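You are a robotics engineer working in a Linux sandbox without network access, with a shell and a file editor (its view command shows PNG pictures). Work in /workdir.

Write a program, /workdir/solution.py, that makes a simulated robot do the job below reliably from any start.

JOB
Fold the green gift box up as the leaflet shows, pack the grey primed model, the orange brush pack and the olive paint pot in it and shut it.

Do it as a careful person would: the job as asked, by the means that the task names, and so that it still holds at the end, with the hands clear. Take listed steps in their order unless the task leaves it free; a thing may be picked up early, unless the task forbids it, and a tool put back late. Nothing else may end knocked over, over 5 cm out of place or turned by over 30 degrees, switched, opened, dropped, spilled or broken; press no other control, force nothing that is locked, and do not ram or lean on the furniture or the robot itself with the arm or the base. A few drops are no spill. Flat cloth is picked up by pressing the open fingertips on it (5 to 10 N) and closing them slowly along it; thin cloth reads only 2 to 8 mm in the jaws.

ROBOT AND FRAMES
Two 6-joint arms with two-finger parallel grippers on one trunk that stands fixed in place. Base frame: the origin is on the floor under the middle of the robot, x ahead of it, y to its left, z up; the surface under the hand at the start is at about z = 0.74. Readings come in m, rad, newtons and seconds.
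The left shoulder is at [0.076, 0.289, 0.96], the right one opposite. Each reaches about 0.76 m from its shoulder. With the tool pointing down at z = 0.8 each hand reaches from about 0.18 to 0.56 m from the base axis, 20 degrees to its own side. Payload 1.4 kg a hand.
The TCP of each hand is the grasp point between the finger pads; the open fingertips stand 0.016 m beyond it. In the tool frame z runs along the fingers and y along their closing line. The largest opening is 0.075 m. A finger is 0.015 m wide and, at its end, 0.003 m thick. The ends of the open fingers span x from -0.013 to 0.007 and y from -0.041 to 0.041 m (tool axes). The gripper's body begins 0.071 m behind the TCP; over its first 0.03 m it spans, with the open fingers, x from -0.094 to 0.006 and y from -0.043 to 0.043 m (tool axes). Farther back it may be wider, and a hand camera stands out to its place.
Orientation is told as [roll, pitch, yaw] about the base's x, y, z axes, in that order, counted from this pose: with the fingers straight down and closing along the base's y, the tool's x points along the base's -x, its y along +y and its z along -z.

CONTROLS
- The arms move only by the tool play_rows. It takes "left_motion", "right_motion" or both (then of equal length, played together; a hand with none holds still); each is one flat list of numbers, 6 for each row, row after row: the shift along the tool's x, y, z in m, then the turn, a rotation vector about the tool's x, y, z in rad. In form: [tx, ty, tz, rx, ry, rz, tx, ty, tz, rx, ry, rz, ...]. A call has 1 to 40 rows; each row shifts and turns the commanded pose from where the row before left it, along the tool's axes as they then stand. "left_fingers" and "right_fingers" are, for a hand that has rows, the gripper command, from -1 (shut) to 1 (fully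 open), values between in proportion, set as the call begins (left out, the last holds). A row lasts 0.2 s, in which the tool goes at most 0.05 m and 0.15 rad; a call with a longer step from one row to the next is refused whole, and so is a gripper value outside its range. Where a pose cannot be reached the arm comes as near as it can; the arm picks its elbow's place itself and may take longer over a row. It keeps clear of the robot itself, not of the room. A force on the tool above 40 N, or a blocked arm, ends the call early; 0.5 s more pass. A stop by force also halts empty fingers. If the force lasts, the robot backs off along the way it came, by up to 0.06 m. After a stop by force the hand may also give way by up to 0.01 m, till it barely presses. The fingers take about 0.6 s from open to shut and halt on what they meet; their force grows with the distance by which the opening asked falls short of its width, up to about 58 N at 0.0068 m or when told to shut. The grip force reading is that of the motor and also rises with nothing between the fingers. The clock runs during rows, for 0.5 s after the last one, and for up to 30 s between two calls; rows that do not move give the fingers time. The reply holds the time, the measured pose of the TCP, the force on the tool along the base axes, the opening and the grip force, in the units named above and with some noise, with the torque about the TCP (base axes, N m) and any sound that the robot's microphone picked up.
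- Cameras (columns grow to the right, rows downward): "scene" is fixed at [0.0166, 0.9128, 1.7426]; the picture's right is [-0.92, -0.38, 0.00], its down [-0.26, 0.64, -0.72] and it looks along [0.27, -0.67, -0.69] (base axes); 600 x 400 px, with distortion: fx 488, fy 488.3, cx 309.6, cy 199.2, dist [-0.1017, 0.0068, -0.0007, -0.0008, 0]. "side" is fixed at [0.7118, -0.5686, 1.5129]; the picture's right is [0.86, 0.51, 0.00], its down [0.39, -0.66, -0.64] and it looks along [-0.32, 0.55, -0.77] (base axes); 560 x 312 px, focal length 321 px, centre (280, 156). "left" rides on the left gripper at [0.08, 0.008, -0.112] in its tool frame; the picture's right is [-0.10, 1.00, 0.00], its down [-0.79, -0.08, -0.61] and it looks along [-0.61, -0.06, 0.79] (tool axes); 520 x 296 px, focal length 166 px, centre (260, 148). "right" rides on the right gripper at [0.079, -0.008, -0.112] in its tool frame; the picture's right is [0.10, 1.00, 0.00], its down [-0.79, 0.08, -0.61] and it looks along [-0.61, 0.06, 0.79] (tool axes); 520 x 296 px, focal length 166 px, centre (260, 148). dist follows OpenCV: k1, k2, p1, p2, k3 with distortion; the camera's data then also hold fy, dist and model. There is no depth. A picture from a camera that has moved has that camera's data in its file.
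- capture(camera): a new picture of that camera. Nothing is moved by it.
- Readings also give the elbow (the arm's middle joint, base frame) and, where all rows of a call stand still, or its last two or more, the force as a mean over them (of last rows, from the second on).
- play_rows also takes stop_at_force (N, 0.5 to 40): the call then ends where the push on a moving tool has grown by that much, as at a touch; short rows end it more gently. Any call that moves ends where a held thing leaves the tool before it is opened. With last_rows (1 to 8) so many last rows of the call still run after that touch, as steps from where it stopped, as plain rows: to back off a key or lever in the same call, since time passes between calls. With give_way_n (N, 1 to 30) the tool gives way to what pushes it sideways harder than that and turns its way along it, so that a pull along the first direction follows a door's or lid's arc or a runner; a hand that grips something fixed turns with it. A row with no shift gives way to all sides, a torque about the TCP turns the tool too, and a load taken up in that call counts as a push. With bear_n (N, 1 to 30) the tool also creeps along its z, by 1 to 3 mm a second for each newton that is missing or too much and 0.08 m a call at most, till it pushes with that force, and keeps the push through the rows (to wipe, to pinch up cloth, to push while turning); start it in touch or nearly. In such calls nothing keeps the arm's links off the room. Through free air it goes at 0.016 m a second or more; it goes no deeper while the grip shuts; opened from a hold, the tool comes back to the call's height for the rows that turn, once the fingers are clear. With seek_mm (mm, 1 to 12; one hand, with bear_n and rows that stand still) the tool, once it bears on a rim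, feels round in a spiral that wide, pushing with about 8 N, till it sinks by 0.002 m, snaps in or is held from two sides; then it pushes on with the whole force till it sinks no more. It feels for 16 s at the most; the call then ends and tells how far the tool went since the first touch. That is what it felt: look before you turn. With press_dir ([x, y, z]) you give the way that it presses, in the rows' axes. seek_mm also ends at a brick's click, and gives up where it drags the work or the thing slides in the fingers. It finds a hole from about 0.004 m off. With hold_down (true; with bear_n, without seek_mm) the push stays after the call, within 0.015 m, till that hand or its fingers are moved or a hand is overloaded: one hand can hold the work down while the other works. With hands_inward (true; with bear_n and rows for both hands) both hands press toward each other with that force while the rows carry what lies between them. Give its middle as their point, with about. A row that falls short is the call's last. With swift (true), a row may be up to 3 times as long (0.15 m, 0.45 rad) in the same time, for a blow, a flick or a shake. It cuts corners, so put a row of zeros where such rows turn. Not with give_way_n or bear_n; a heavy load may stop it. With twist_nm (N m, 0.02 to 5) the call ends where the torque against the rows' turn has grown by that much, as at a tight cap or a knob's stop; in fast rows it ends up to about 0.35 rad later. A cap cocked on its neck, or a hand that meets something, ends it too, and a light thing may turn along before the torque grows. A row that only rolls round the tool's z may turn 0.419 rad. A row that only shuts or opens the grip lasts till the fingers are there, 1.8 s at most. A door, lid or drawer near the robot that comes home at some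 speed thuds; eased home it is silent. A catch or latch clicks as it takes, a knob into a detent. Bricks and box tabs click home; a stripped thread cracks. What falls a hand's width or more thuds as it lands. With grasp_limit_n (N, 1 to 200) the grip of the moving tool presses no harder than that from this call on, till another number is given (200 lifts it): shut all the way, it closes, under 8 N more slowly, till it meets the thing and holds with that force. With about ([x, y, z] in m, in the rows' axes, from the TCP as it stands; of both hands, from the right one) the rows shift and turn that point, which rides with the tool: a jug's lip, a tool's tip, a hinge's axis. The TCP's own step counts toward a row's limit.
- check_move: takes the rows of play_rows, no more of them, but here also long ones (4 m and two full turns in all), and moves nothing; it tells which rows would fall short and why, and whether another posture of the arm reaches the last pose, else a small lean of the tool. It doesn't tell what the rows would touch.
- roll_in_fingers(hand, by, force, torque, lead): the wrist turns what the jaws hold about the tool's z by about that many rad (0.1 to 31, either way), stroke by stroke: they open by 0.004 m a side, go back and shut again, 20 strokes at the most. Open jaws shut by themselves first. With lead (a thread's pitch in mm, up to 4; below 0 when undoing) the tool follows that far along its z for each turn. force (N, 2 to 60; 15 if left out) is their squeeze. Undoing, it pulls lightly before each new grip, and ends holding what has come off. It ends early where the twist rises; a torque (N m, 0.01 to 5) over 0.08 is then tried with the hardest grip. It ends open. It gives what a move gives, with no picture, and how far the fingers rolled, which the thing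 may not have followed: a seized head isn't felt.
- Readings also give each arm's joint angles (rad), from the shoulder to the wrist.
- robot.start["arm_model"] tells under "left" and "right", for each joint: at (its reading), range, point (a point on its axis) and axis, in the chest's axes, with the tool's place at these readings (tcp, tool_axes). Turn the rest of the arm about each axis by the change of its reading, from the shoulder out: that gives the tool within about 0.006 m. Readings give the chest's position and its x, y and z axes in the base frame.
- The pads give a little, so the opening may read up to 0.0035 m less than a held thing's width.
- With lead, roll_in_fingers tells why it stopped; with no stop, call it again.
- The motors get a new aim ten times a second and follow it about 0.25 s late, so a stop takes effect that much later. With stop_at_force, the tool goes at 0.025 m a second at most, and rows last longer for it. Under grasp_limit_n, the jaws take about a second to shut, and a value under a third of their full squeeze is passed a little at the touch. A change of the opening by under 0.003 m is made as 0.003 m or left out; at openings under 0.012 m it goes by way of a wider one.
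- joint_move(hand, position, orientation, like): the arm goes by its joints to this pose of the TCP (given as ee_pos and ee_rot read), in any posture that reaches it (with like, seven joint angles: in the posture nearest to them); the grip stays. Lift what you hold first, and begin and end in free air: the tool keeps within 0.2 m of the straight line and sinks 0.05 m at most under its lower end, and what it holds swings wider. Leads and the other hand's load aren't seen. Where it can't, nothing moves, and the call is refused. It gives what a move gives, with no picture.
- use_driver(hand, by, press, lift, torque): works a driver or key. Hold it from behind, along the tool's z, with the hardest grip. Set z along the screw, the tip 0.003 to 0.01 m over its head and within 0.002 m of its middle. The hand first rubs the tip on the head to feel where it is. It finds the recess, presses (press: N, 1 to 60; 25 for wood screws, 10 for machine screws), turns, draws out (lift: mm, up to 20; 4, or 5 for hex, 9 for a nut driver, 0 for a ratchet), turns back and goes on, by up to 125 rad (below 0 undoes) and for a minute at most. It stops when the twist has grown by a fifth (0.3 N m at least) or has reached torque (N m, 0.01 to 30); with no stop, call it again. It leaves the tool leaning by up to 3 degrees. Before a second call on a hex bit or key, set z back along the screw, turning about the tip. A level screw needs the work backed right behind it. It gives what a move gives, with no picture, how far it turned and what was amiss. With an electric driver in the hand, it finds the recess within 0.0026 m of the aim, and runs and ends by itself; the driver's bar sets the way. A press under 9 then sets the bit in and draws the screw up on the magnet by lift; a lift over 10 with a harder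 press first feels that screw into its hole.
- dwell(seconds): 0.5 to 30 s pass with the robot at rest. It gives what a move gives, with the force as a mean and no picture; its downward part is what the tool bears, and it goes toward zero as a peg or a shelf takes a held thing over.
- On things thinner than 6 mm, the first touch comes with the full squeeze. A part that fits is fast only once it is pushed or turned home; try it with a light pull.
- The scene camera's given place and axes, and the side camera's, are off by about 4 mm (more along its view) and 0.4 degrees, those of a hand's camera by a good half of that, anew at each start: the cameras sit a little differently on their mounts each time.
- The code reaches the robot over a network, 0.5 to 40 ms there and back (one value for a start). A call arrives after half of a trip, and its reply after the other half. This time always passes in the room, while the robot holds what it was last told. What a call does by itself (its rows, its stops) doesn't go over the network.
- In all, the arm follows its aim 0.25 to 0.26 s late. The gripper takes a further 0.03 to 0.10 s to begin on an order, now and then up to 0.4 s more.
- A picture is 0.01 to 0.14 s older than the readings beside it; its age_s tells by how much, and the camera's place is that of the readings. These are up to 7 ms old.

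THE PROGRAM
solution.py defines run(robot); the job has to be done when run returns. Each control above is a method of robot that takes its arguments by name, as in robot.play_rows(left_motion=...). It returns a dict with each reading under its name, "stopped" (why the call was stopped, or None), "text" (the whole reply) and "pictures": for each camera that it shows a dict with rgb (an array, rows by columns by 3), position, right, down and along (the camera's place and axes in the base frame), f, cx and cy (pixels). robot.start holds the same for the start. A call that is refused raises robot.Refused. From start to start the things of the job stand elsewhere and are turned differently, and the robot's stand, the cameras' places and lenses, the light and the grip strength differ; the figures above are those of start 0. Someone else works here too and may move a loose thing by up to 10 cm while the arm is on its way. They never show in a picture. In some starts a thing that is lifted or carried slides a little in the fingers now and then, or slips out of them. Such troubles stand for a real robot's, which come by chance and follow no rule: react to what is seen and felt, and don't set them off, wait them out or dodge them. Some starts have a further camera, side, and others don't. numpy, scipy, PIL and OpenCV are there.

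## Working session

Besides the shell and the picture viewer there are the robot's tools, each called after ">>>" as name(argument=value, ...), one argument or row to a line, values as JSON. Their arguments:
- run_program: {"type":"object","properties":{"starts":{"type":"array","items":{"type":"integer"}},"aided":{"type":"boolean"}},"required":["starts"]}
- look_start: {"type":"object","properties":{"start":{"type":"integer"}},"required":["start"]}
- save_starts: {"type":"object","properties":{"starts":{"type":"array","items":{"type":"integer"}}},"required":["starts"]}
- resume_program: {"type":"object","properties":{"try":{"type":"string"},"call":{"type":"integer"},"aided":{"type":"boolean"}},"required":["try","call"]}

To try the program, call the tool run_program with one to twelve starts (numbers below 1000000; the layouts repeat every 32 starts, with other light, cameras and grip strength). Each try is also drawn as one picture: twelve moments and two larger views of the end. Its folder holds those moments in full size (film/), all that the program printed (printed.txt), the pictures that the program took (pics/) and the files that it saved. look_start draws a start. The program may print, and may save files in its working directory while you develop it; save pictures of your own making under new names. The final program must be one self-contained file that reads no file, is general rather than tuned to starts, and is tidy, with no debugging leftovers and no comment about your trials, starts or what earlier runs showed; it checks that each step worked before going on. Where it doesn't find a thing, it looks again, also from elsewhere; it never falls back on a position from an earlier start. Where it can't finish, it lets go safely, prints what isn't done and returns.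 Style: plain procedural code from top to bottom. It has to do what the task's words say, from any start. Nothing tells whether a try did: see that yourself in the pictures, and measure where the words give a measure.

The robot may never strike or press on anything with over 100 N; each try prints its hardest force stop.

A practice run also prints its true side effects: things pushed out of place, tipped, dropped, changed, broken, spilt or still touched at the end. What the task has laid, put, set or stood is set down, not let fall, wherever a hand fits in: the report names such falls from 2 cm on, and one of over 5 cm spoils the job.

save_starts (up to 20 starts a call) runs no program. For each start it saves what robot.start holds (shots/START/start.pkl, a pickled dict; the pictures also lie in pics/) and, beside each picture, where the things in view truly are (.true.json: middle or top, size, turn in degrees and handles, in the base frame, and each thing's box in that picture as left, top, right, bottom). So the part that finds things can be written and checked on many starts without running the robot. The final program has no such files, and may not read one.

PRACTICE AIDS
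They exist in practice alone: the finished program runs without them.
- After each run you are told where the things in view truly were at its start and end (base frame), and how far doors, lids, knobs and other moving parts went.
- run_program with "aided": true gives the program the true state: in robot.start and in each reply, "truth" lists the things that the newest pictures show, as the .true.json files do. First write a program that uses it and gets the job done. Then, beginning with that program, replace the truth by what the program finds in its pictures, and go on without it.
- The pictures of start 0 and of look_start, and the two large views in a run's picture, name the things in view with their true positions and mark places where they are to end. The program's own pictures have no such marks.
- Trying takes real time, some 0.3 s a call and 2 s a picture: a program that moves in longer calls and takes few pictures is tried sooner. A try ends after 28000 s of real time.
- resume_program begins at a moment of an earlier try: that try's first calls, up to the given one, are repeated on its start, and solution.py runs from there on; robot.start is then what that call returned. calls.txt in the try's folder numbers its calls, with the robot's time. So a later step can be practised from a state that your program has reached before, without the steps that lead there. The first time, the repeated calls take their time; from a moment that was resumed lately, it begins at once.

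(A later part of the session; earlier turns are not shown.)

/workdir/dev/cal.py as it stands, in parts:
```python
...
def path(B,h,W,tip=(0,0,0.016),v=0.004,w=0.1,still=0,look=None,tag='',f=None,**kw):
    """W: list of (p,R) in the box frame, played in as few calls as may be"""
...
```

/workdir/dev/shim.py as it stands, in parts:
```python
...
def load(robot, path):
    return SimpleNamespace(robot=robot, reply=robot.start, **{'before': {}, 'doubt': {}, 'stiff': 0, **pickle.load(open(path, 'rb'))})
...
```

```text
truly, at the end (base frame, m): green gift box middle [0.42, 0.034, 0.741], turned 23.0 degrees; grey primed model middle [0.413, 0.065, 0.76], turned 112.0 degrees; green gift box inside top [0.419, 0.036, 0.743], turned 23.0 degrees; orange brush pack middle [0.414, 0.0, 0.753], turned -158.0 degrees; olive paint pot middle [0.487, 0.035, 0.759], turned -21.0 degrees; blue box lid middle [0.436, -0.595, 0.757], turned -90.0 degrees; green gift box back wall middle [0.39, 0.106, 0.766], turned to 87.8 degrees (shut 90.0, open 0.0); green gift box right back ear middle [0.451, 0.127, 0.766], turned to 89.4 degrees (shut 90.0, open 0.0); green gift box left back ear middle [0.332, 0.077, 0.766], turned to 89.4 degrees (shut 90.0, open 0.0); green gift box left front ear middle [0.391, -0.058, 0.766], turned to 89.6 degrees (shut 90.0, open 0.0)
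truly, parts that move: green gift box left front ear turns from 90 (shut) to 0 (open) degrees: -0 at the start, -39.4 to 130.1 on the way, 89.6 at the end; green gift box left side turns from 90 (shut) to 0 (open) degrees: 0 at the start, 0 to 151.1 on the way, 89.7 at the end; green gift box inner wall turns from 90 (shut) to 0 (open) degrees: -0 at the start, -4.5 to 110.8 on the way, 89 at the end; green gift box front wall turns from 90 (shut) to 0 (open) degrees: -0 at the start, -6.1 to 90.5 on the way, 89.4 at the end; green gift box left back ear turns from 90 (shut) to 0 (open) degrees: 0 at the start, -39.9 to 148.7 on the way, 89.4 at the end; green gift box wall top turns from 90 (shut) to 0 (open) degrees: -0 at the start, -0.3 to 90.9 on the way, 90.2 at the end; green gift box back wall turns from 90 (shut) to 0 (open) degrees: -0 at the start, -3.9 to 90.5 on the way, 87.8 at the end; green gift box left lid wing turns from 90 (shut) to 0 (open) degrees: 0 at the start, 0 to 153.7 on the way, 91.5 at the end
The box is folded, packed and shut.

start 1007: the program ran to its end; ended at 1521 s after 714 calls; force stops 0; side effects: none; picture: runs/140_start1007/film.png
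truly, at the start (base frame, m): green gift box middle [0.475, 0.05, 0.741], turned -3.0 degrees; grey primed model middle [0.676, -0.161, 0.757], turned 5.0 degrees; green gift box inside top [0.475, 0.052, 0.743], turned -3.0 degrees; orange brush pack middle [0.481, -0.255, 0.75], turned -38.0 degrees; olive paint pot middle [0.44, -0.171, 0.756], turned -47.0 degrees; green gift box left side middle [0.359, 0.057, 0.741], turned to 0.0 degrees (shut 90.0, open 0.0); green gift box left front ear middle [0.353, -0.045, 0.741], turned to -0.0 degrees (shut 90.0, open 0.0); green gift box left back ear middle [0.365, 0.158, 0.741], turned to 0.0 degrees (shut 90.0, open 0.0); green gift box inner wall middle [0.466, -0.106, 0.741], turned to -0.0 degrees (shut 90.0, open 0.0); green gift box wall top middle [0.468, -0.079, 0.741], turned to -0.0 degrees (shut 90.0, open 0.0); green gift box front wall middle [0.469, -0.051, 0.741], turned to -0.0 degrees (shut 90.0, open 0.0); green gift box back wall middle [0.481, 0.152, 0.741], turned to -0.0 degrees (shut 90.0, open 0.0); green gift box left lid wing middle [0.382, 0.257, 0.741], turned to 0.0 degrees (shut 90.0, open 0.0); green gift box lid middle [0.487, 0.247, 0.741], turned to 0.0 degrees (shut 90.0, open 0.0); green gift box right front ear middle [0.585, -0.059, 0.741], turned to -0.0 degrees (shut 90.0, open 0.0); green gift box right side middle [0.591, 0.043, 0.741], turned to 0.0 degrees (shut 90.0, open 0.0)
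truly, at the end (base frame, m): green gift box middle [0.427, 0.039, 0.741], turned 25.0 degrees; grey primed model middle [0.419, 0.069, 0.76], turned 115.0 degrees; green gift box inside top [0.426, 0.04, 0.743], turned 25.0 degrees; orange brush pack middle [0.424, 0.004, 0.753], turned 25.0 degrees; olive paint pot middle [0.492, 0.041, 0.759], turned -40.0 degrees; green gift box back wall middle [0.394, 0.109, 0.766], turned to 87.6 degrees (shut 90.0, open 0.0); green gift box right back ear middle [0.454, 0.132, 0.766], turned to 89.4 degrees (shut 90.0, open 0.0); green gift box left back ear middle [0.338, 0.078, 0.766], turned to 89.4 degrees (shut 90.0, open 0.0); blue box lid middle [0.536, -0.645, 0.757], turned -90.0 degrees
truly, parts that move: green gift box left side turns from 90 (shut) to 0 (open) degrees: 0 at the start, 0 to 151.2 on the way, 89.7 at the end; green gift box left front ear turns from 90 (shut) to 0 (open) degrees: -0 at the start, -39.8 to 129.1 on the way, 89.6 at the end; green gift box left back ear turns from 90 (shut) to 0 (open) degrees: 0 at the start, -40.3 to 148.6 on the way, 89.4 at the end; green gift box inner wall turns from 90 (shut) to 0 (open) degrees: -0 at the start, -2.9 to 111.5 on the way, 88.8 at the end; green gift box wall top turns from 90 (shut) to 0 (open) degrees: -0 at the start, -1.6 to 92.7 on the way, 90.4 at the end; green gift box front wall turns from 90 (shut) to 0 (open) degrees: -0 at the start, -5.8 to 90.5 on the way, 89.4 at the end; green gift box back wall turns from 90 (shut) to 0 (open) degrees: -0 at the start, -1.8 to 90.5 on the way, 87.6 at the end; green gift box left lid wing turns from 90 (shut) to 0 (open) degrees: 0 at the start, 0 to 154.1 on the way, 91.4 at the end
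The box is folded, packed and shut.

start 1008: the program ran to its end; ended at 1581 s after 755 calls; force stops 0; side effects: none; picture: runs/140_start1008/film.png
truly, at the start (base frame, m): green gift box middle [0.415, 0.201, 0.741], turned 1.0 degrees; grey primed model middle [0.441, -0.044, 0.757], turned 165.0 degrees; green gift box inside top [0.415, 0.202, 0.743], turned 1.0 degrees; orange brush pack middle [0.454, -0.16, 0.75], turned -162.0 degrees; olive paint pot middle [0.298, -0.052, 0.756], turned 106.0 degrees; blue box lid middle [0.386, -0.495, 0.757], turned -90.0 degrees; green gift box left side middle [0.299, 0.198, 0.741], turned to 0.0 degrees (shut 90.0, open 0.0); green gift box left front ear middle [0.301, 0.096, 0.741], turned to -0.0 degrees (shut 90.0, open 0.0); green gift box left back ear middle [0.297, 0.299, 0.741], turned to 0.0 degrees (shut 90.0, open 0.0); green gift box front wall middle [0.417, 0.099, 0.741], turned to -0.0 degrees (shut 90.0, open 0.0); green gift box wall top middle [0.417, 0.072, 0.741], turned to -0.0 degrees (shut 90.0, open 0.0); green gift box inner wall middle [0.418, 0.044, 0.741], turned to -0.0 degrees (shut 90.0, open 0.0); green gift box back wall middle [0.413, 0.302, 0.741], turned to -0.0 degrees (shut 90.0, open 0.0); green gift box left lid wing middle [0.305, 0.399, 0.741], turned to 0.0 degrees (shut 90.0, open 0.0); green gift box right side middle [0.531, 0.203, 0.741], turned to 0.0 degrees (shut 90.0, open 0.0); green gift box right front ear middle [0.533, 0.101, 0.741], turned to -0.0 degrees (shut 90.0, open 0.0)
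truly, at the end (base frame, m): green gift box middle [0.42, 0.049, 0.741], turned 25.0 degrees; green gift box inside top [0.419, 0.05, 0.743], turned 25.0 degrees; olive paint pot middle [0.484, 0.047, 0.759], turned 170.0 degrees; blue box lid middle [0.386, -0.495, 0.757], turned -90.0 degrees; green gift box back wall middle [0.388, 0.119, 0.766], turned to 87.6 degrees (shut 90.0, open 0.0); green gift box right back ear middle [0.448, 0.142, 0.766], turned to 89.4 degrees (shut 90.0, open 0.0); green gift box left back ear middle [0.331, 0.089, 0.766], turned to 89.4 degrees (shut 90.0, open 0.0); green gift box lid middle [0.417, 0.055, 0.788], turned to 94.4 degrees (shut 90.0, open 0.0)
truly, parts that move: green gift box left side turns from 90 (shut) to 0 (open) degrees: 0 at the start, 0 to 150.3 on the way, 89.9 at the end; green gift box left front ear turns from 90 (shut) to 0 (open) degrees: -0 at the start, -36.5 to 129.8 on the way, 89.6 at the end; green gift box left back ear turns from 90 (shut) to 0 (open) degrees: 0 at the start, -37 to 147.8 on the way, 89.4 at the end; green gift box front wall turns from 90 (shut) to 0 (open) degrees: -0 at the start, -5.6 to 90.5 on the way, 89.4 at the end; green gift box wall top turns from 90 (shut) to 0 (open) degrees: -0 at the start, -1 to 96.8 on the way, 91.7 at the end; green gift box inner wall turns from 90 (shut) to 0 (open) degrees: -0 at the start, -3.2 to 109.2 on the way, 87.5 at the end; green gift box back wall turns from 90 (shut) to 0 (open) degrees: -0 at the start, -2.5 to 90.5 on the way, 87.6 at the end; green gift box left lid wing turns from 90 (shut) to 0 (open) degrees: 0 at the start, 0 to 154.5 on the way, 91.9 at the end
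The box is folded, packed and shut.

start 1009: the program ran to its end; ended at 1568 s after 749 calls; force stops 0; side effects: none; picture: runs/140_start1009/film.png
truly, at the start (base frame, m): green gift box middle [0.491, 0.089, 0.741], turned -24.0 degrees; grey primed model middle [0.661, -0.199, 0.757], turned 40.0 degrees; green gift box inside top [0.492, 0.091, 0.743], turned -24.0 degrees; orange brush pack middle [0.39, -0.149, 0.75], turned -130.0 degrees; olive paint pot middle [0.424, -0.235, 0.756], turned 69.0 degrees; green gift box left side middle [0.384, 0.135, 0.741], turned to 0.0 degrees (shut 90.0, open 0.0); green gift box left front ear middle [0.344, 0.041, 0.741], turned to -0.0 degrees (shut 90.0, open 0.0); green gift box left back ear middle [0.425, 0.228, 0.741], turned to 0.0 degrees (shut 90.0, open 0.0); green gift box inner wall middle [0.428, -0.055, 0.741], turned to -0.0 degrees (shut 90.0, open 0.0); green gift box front wall middle [0.45, -0.004, 0.741], turned to -0.0 degrees (shut 90.0, open 0.0); green gift box wall top middle [0.439, -0.029, 0.741], turned to -0.0 degrees (shut 90.0, open 0.0); green gift box back wall middle [0.531, 0.182, 0.741], turned to -0.0 degrees (shut 90.0, open 0.0); green gift box left lid wing middle [0.474, 0.315, 0.741], turned to 0.0 degrees (shut 90.0, open 0.0); green gift box right front ear middle [0.556, -0.051, 0.741], turned to -0.0 degrees (shut 90.0, open 0.0); green gift box right side middle [0.597, 0.043, 0.741], turned to 0.0 degrees (shut 90.0, open 0.0); green gift box lid middle [0.57, 0.27, 0.741], turned to 0.0 degrees (shut 90.0, open 0.0)
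truly, at the end (base frame, m): green gift box middle [0.426, 0.012, 0.741], turned 25.0 degrees; grey primed model middle [0.417, 0.039, 0.76], turned 115.0 degrees; green gift box inside top [0.425, 0.013, 0.743], turned 25.0 degrees; blue box lid middle [0.536, -0.595, 0.757], turned -90.0 degrees; green gift box back wall middle [0.394, 0.082, 0.766], turned to 87.6 degrees (shut 90.0, open 0.0); green gift box right back ear middle [0.454, 0.105, 0.766], turned to 89.4 degrees (shut 90.0, open 0.0); green gift box left front ear middle [0.401, -0.081, 0.765], turned to 89.6 degrees (shut 90.0, open 0.0); green gift box left back ear middle [0.338, 0.052, 0.765], turned to 89.5 degrees (shut 90.0, open 0.0)
truly, parts that move: green gift box left side turns from 90 (shut) to 0 (open) degrees: 0 at the start, 0 to 159.8 on the way, 91.2 at the end; green gift box left front ear turns from 90 (shut) to 0 (open) degrees: -0 at the start, -69.2 to 129.6 on the way, 89.6 at the end; green gift box left back ear turns from 90 (shut) to 0 (open) degrees: 0 at the start, -69.5 to 148.9 on the way, 89.5 at the end; green gift box inner wall turns from 90 (shut) to 0 (open) degrees: -0 at the start, -1.2 to 109.7 on the way, 88.4 at the end; green gift box front wall turns from 90 (shut) to 0 (open) degrees: -0 at the start, -4.2 to 90.5 on the way, 89.4 at the end; green gift box wall top turns from 90 (shut) to 0 (open) degrees: -0 at the start, -0.5 to 96.2 on the way, 90.7 at the end; green gift box back wall turns from 90 (shut) to 0 (open) degrees: -0 at the start, -1.7 to 90.5 on the way, 87.6 at the end; green gift box left lid wing turns from 90 (shut) to 0 (open) degrees: 0 at the start, 0 to 154.7 on the way, 91.9 at the end
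The box is folded, packed and shut.

start 1010: the program ran to its end; ended at 1607 s after 787 calls; force stops 0; side effects: none; picture: runs/140_start1010/film.png
truly, at the start (base frame, m): green gift box middle [0.532, 0.242, 0.741], turned 45.0 degrees; grey primed model middle [0.384, -0.063, 0.757], turned -175.0 degrees; green gift box inside top [0.531, 0.243, 0.743], turned 45.0 degrees; orange brush pack middle [0.406, -0.237, 0.75], turned 107.0 degrees; olive paint pot middle [0.489, -0.144, 0.756], turned -125.0 degrees; green gift box left back ear middle [0.379, 0.231, 0.741], turned to 0.0 degrees (shut 90.0, open 0.0); green gift box left side middle [0.45, 0.16, 0.741], turned to 0.0 degrees (shut 90.0, open 0.0); green gift box left lid wing middle [0.316, 0.309, 0.741], turned to 0.0 degrees (shut 90.0, open 0.0); green gift box back wall middle [0.461, 0.314, 0.741], turned to -0.0 degrees (shut 90.0, open 0.0); green gift box left front ear middle [0.523, 0.088, 0.741], turned to -0.0 degrees (shut 90.0, open 0.0); green gift box lid middle [0.393, 0.382, 0.741], turned to -0.0 degrees (shut 90.0, open 0.0); green gift box front wall middle [0.604, 0.17, 0.741], turned to -0.0 degrees (shut 90.0, open 0.0); green gift box wall top middle [0.624, 0.151, 0.741], turned to -0.0 degrees (shut 90.0, open 0.0); green gift box lid flap middle [0.328, 0.446, 0.741], turned to 0.0 degrees (shut 90.0, open 0.0); green gift box inner wall middle [0.643, 0.131, 0.741], turned to -0.0 degrees (shut 90.0, open 0.0); green gift box right back ear middle [0.543, 0.395, 0.741], turned to 0.0 degrees (shut 90.0, open 0.0)
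truly, at the end (base frame, m): green gift box middle [0.439, 0.025, 0.741], turned 19.0 degrees; grey primed model middle [0.431, 0.05, 0.76], turned 109.0 degrees; olive paint pot middle [0.507, 0.02, 0.759], turned -105.0 degrees; blue box lid middle [0.536, -0.545, 0.757], turned -90.0 degrees; green gift box back wall middle [0.414, 0.098, 0.766], turned to 87.6 degrees (shut 90.0, open 0.0); green gift box left back ear middle [0.355, 0.074, 0.765], turned to 89.5 degrees (shut 90.0, open 0.0); green gift box right back ear middle [0.476, 0.115, 0.766], turned to 89.4 degrees (shut 90.0, open 0.0); green gift box left front ear middle [0.404, -0.064, 0.765], turned to 89.6 degrees (shut 90.0, open 0.0)
truly, parts that move: green gift box left back ear turns from 90 (shut) to 0 (open) degrees: 0 at the start, -70.3 to 148.4 on the way, 89.5 at the end; green gift box left side turns from 90 (shut) to 0 (open) degrees: 0 at the start, 0 to 160 on the way, 91.3 at the end; green gift box left lid wing turns from 90 (shut) to 0 (open) degrees: 0 at the start, 0 to 154.2 on the way, 91.8 at the end; green gift box back wall turns from 90 (shut) to 0 (open) degrees: -0 at the start, -2.5 to 90.5 on the way, 87.6 at the end; green gift box left front ear turns from 90 (shut) to 0 (open) degrees: -0 at the start, -69.9 to 129.7 on the way, 89.6 at the end; green gift box lid turns from 90 (shut) to 0 (open) degrees: -0 at the start, -3.6 to 95 on the way, 95 at the end; green gift box front wall turns from 90 (shut) to 0 (open) degrees: -0 at the start, -6.3 to 90.5 on the way, 89.4 at the end; green gift box wall top turns from 90 (shut) to 0 (open) degrees: -0 at the start, -0.7 to 93.8 on the way, 90.7 at the end
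The box is folded, packed and shut.

start 1011: the program ran to its end; ended at 1978 s after 946 calls; force stops 0; side effects: none; picture: runs/140_start1011/film.png
truly, at the start (base frame, m): green gift box middle [0.56, 0.18, 0.741], turned 29.0 degrees; grey primed model middle [0.653, -0.089, 0.757], turned 10.0 degrees; green gift box inside top [0.559, 0.181, 0.743], turned 29.0 degrees; orange brush pack middle [0.493, -0.15, 0.75], turned -174.0 degrees; olive paint pot middle [0.44, -0.091, 0.756], turned 146.0 degrees; green gift box left back ear middle [0.41, 0.212, 0.741], turned to 0.0 degrees (shut 90.0, open 0.0); green gift box left side middle [0.458, 0.124, 0.741], turned to 0.0 degrees (shut 90.0, open 0.0); green gift box left lid wing middle [0.371, 0.304, 0.741], turned to 0.0 degrees (shut 90.0, open 0.0); green gift box left front ear middle [0.508, 0.034, 0.741], turned to -0.0 degrees (shut 90.0, open 0.0); green gift box back wall middle [0.511, 0.268, 0.741], turned to -0.0 degrees (shut 90.0, open 0.0); green gift box lid middle [0.465, 0.353, 0.741], turned to -0.0 degrees (shut 90.0, open 0.0); green gift box front wall middle [0.609, 0.091, 0.741], turned to -0.0 degrees (shut 90.0, open 0.0); blue box lid middle [0.586, -0.495, 0.757], turned -90.0 degrees; green gift box lid flap middle [0.421, 0.433, 0.741], turned to 0.0 degrees (shut 90.0, open 0.0); green gift box wall top middle [0.622, 0.066, 0.741], turned to -0.0 degrees (shut 90.0, open 0.0); green gift box inner wall middle [0.636, 0.042, 0.741], turned to -0.0 degrees (shut 90.0, open 0.0)
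truly, at the end (base frame, m): green gift box middle [0.462, 0.011, 0.741], turned 21.0 degrees; grey primed model middle [0.462, 0.044, 0.76], turned 111.0 degrees; green gift box inside top [0.461, 0.012, 0.743], turned 21.0 degrees; orange brush pack middle [0.46, -0.021, 0.753], turned -160.0 degrees; olive paint pot middle [0.523, 0.005, 0.759], turned -74.0 degrees; blue box lid middle [0.586, -0.495, 0.757], turned -90.0 degrees; green gift box left front ear middle [0.429, -0.08, 0.766], turned to 89.6 degrees (shut 90.0, open 0.0); green gift box back wall middle [0.434, 0.083, 0.766], turned to 87.6 degrees (shut 90.0, open 0.0); green gift box left back ear middle [0.376, 0.057, 0.766], turned to 89.4 degrees (shut 90.0, open 0.0)
truly, parts that move: green gift box left back ear turns from 90 (shut) to 0 (open) degrees: 0 at the start, -40.2 to 148.4 on the way, 89.4 at the end; green gift box left side turns from 90 (shut) to 0 (open) degrees: 0 at the start, 0 to 151.1 on the way, 89.8 at the end; green gift box left lid wing turns from 90 (shut) to 0 (open) degrees: 0 at the start, 0 to 154.4 on the way, 91.7 at the end; green gift box left front ear turns from 90 (shut) to 0 (open) degrees: -0 at the start, -39.8 to 129.6 on the way, 89.6 at the end; green gift box back wall turns from 90 (shut) to 0 (open) degrees: -0 at the start, -3.7 to 90.5 on the way, 87.6 at the end; green gift box lid turns from 90 (shut) to 0 (open) degrees: -0 at the start, -2.9 to 94.9 on the way, 94.8 at the end; green gift box front wall turns from 90 (shut) to 0 (open) degrees: -0 at the start, -2.6 to 90.5 on the way, 89.4 at the end; green gift box lid flap turns from 90 (shut) to 0 (open) degrees: 0 at the start, -2.3 to 117.8 on the way, 84.9 at the end
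The box is folded, packed and shut.
```

```bash
cd /workdir; d=runs/140_start1002; ls $d; ls $d/pics | tail -24 | tr '\n' ' '; python3 -c "
from PIL import Image; print(Image.open('$d/film.png').size)"; grep -n capture $d/calls.txt | tail -14; cat $d/pics/$(ls $d/pics | grep json | tail -1) | head -c 600
```

```text
calls.txt
film
film.png
pics
printed.txt
solution.py
697_right.json 697_right.png 700_right.json 700_right.png 703_right.json 703_right.png 712_right.json 712_right.png 717_right.json 717_right.png 719_left.json 719_left.png 722_right.json 722_right.png 724_right.json 724_right.png 733_left.json 733_left.png 736_right.json 736_right.png 779_left.json 779_left.png 781_right.json 781_right.png (1280, 1000)
634:634 1326.4 s capture
636:636 1329.4 s capture
639:639 1332.8 s capture
642:642 1339.7 s capture
645:645 1341.2 s capture
654:654 1356.8 s capture
659:659 1363.7 s capture
661:661 1366.6 s capture
664:664 1372.0 s capture
666:666 1375.3 s capture
675:675 1385.8 s capture
678:678 1389.2 s capture
719:719 1491.7 s capture
721:721 1495.2 s capture
{"position": [0.2723, -0.1669, 1.0489], "right": [-0.7726, 0.6153, 0.1568], "down": [0.4991, 0.436, 0.7488], "along": [0.3923, 0.6568, -0.644], "f": 165.7, "cx": 260.0, "cy": 148.0, "age_s": 0.098}
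```

```bash
cd /workdir; cat > tmp/ends.py <<'E'
import glob,json,sys,cv2,numpy as np,os
run=sys.argv[1]; B=dict(zip(range(1000,1012),[(.457,-.005),(.423,.029),(.405,.045),(.418,.035),(.41,.026),(.43,.033),(.42,.034),(.427,.039),(.42,.049),(.426,.012),(.439,.025),(.462,.011)]))
def crop(f,b,label):
    c=json.load(open(f[:-4]+'.json')); l=(np.r_[b,0.77]-c['position'])@np.c_[c['right'],c['down'],c['along']]; u,v=c['f']*l[:2]/l[2]+[c['cx'],c['cy']]; k=100/(c['f']*0.13/l[2])
    im=cv2.warpAffine(cv2.imread(f),np.array([[k,0,100-u*k],[0,k,100-v*k]]),(200,200),flags=cv2.INTER_CUBIC); cv2.putText(im,label,(2,13),0,0.45,(0,0,255)); return im
T=[]
for d in sorted(glob.glob(f'runs/{run}_start*')):
    s=int(d.split('start')[1]); P=sorted(glob.glob(d+'/pics/*.png'),key=lambda f:int(os.path.basename(f).split('_')[0])); N=[int(os.path.basename(f).split('_')[0]) for f in P]
    j=max(k for k in range(len(N)-1) if N[k+1]-N[k]>25); b=B.get(s,(.425,.03))
    T.append(np.concatenate([crop(P[j],b,f'{s} packed'),crop(P[-2],b,'end'),crop(P[-1],b,'end')],1))
for h in (0,1):
    t=T[6*h:6*h+6]; cv2.imwrite(f'tmp/{"ab"[h]}.png',np.concatenate([np.concatenate(t[k:k+2],1) for k in (0,2,4)]))
E
python3 tmp/ends.py 140
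```

```text
(no output)
```

View /workdir/tmp/a.png

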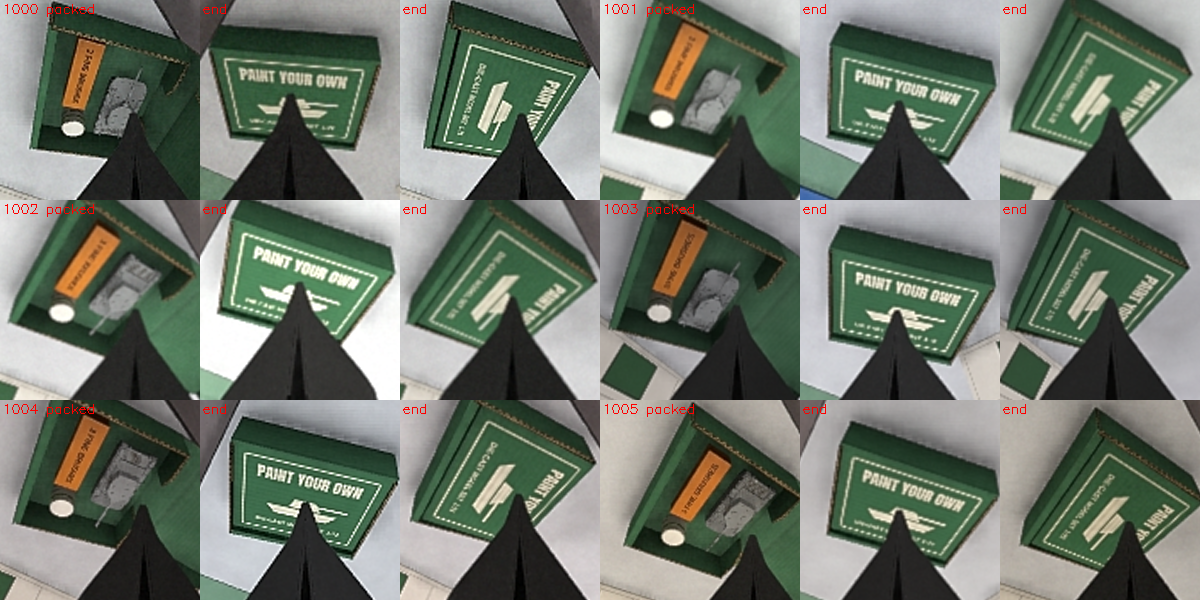

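View /workdir/tmp/b.png

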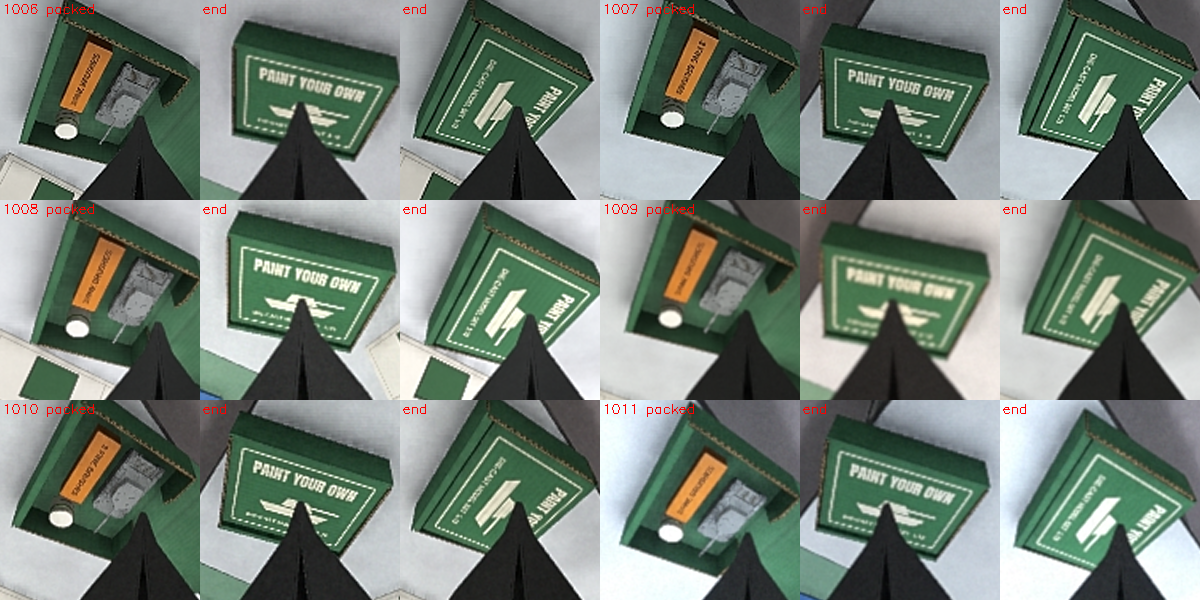

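```bash
cd /workdir; for s in 1002 1003 1011; do echo $s: $(grep -v "play_rows$\|capture$" runs/140_start$s/calls.txt | awk '{printf "%d%s ", $2, substr($4,1,1)}'); done; cmp solution.py runs/140_start1000/solution.py && echo same
```

```text
1002: 0j 1j 407d 464d 537d 593d 651d 707d 772d 844d 945d 1055d 1190d 1482d
1003: 0j 1j 1055d 1111d 1182d 1238d 1295d 1351d 1439d 1514d 1617d 1731d 1845d 2119d
1011: 0j 1j 685d 742d 817d 875d 955d 1015d 1129d 1250d 1396d 1507d 1627d 1949d
same
```

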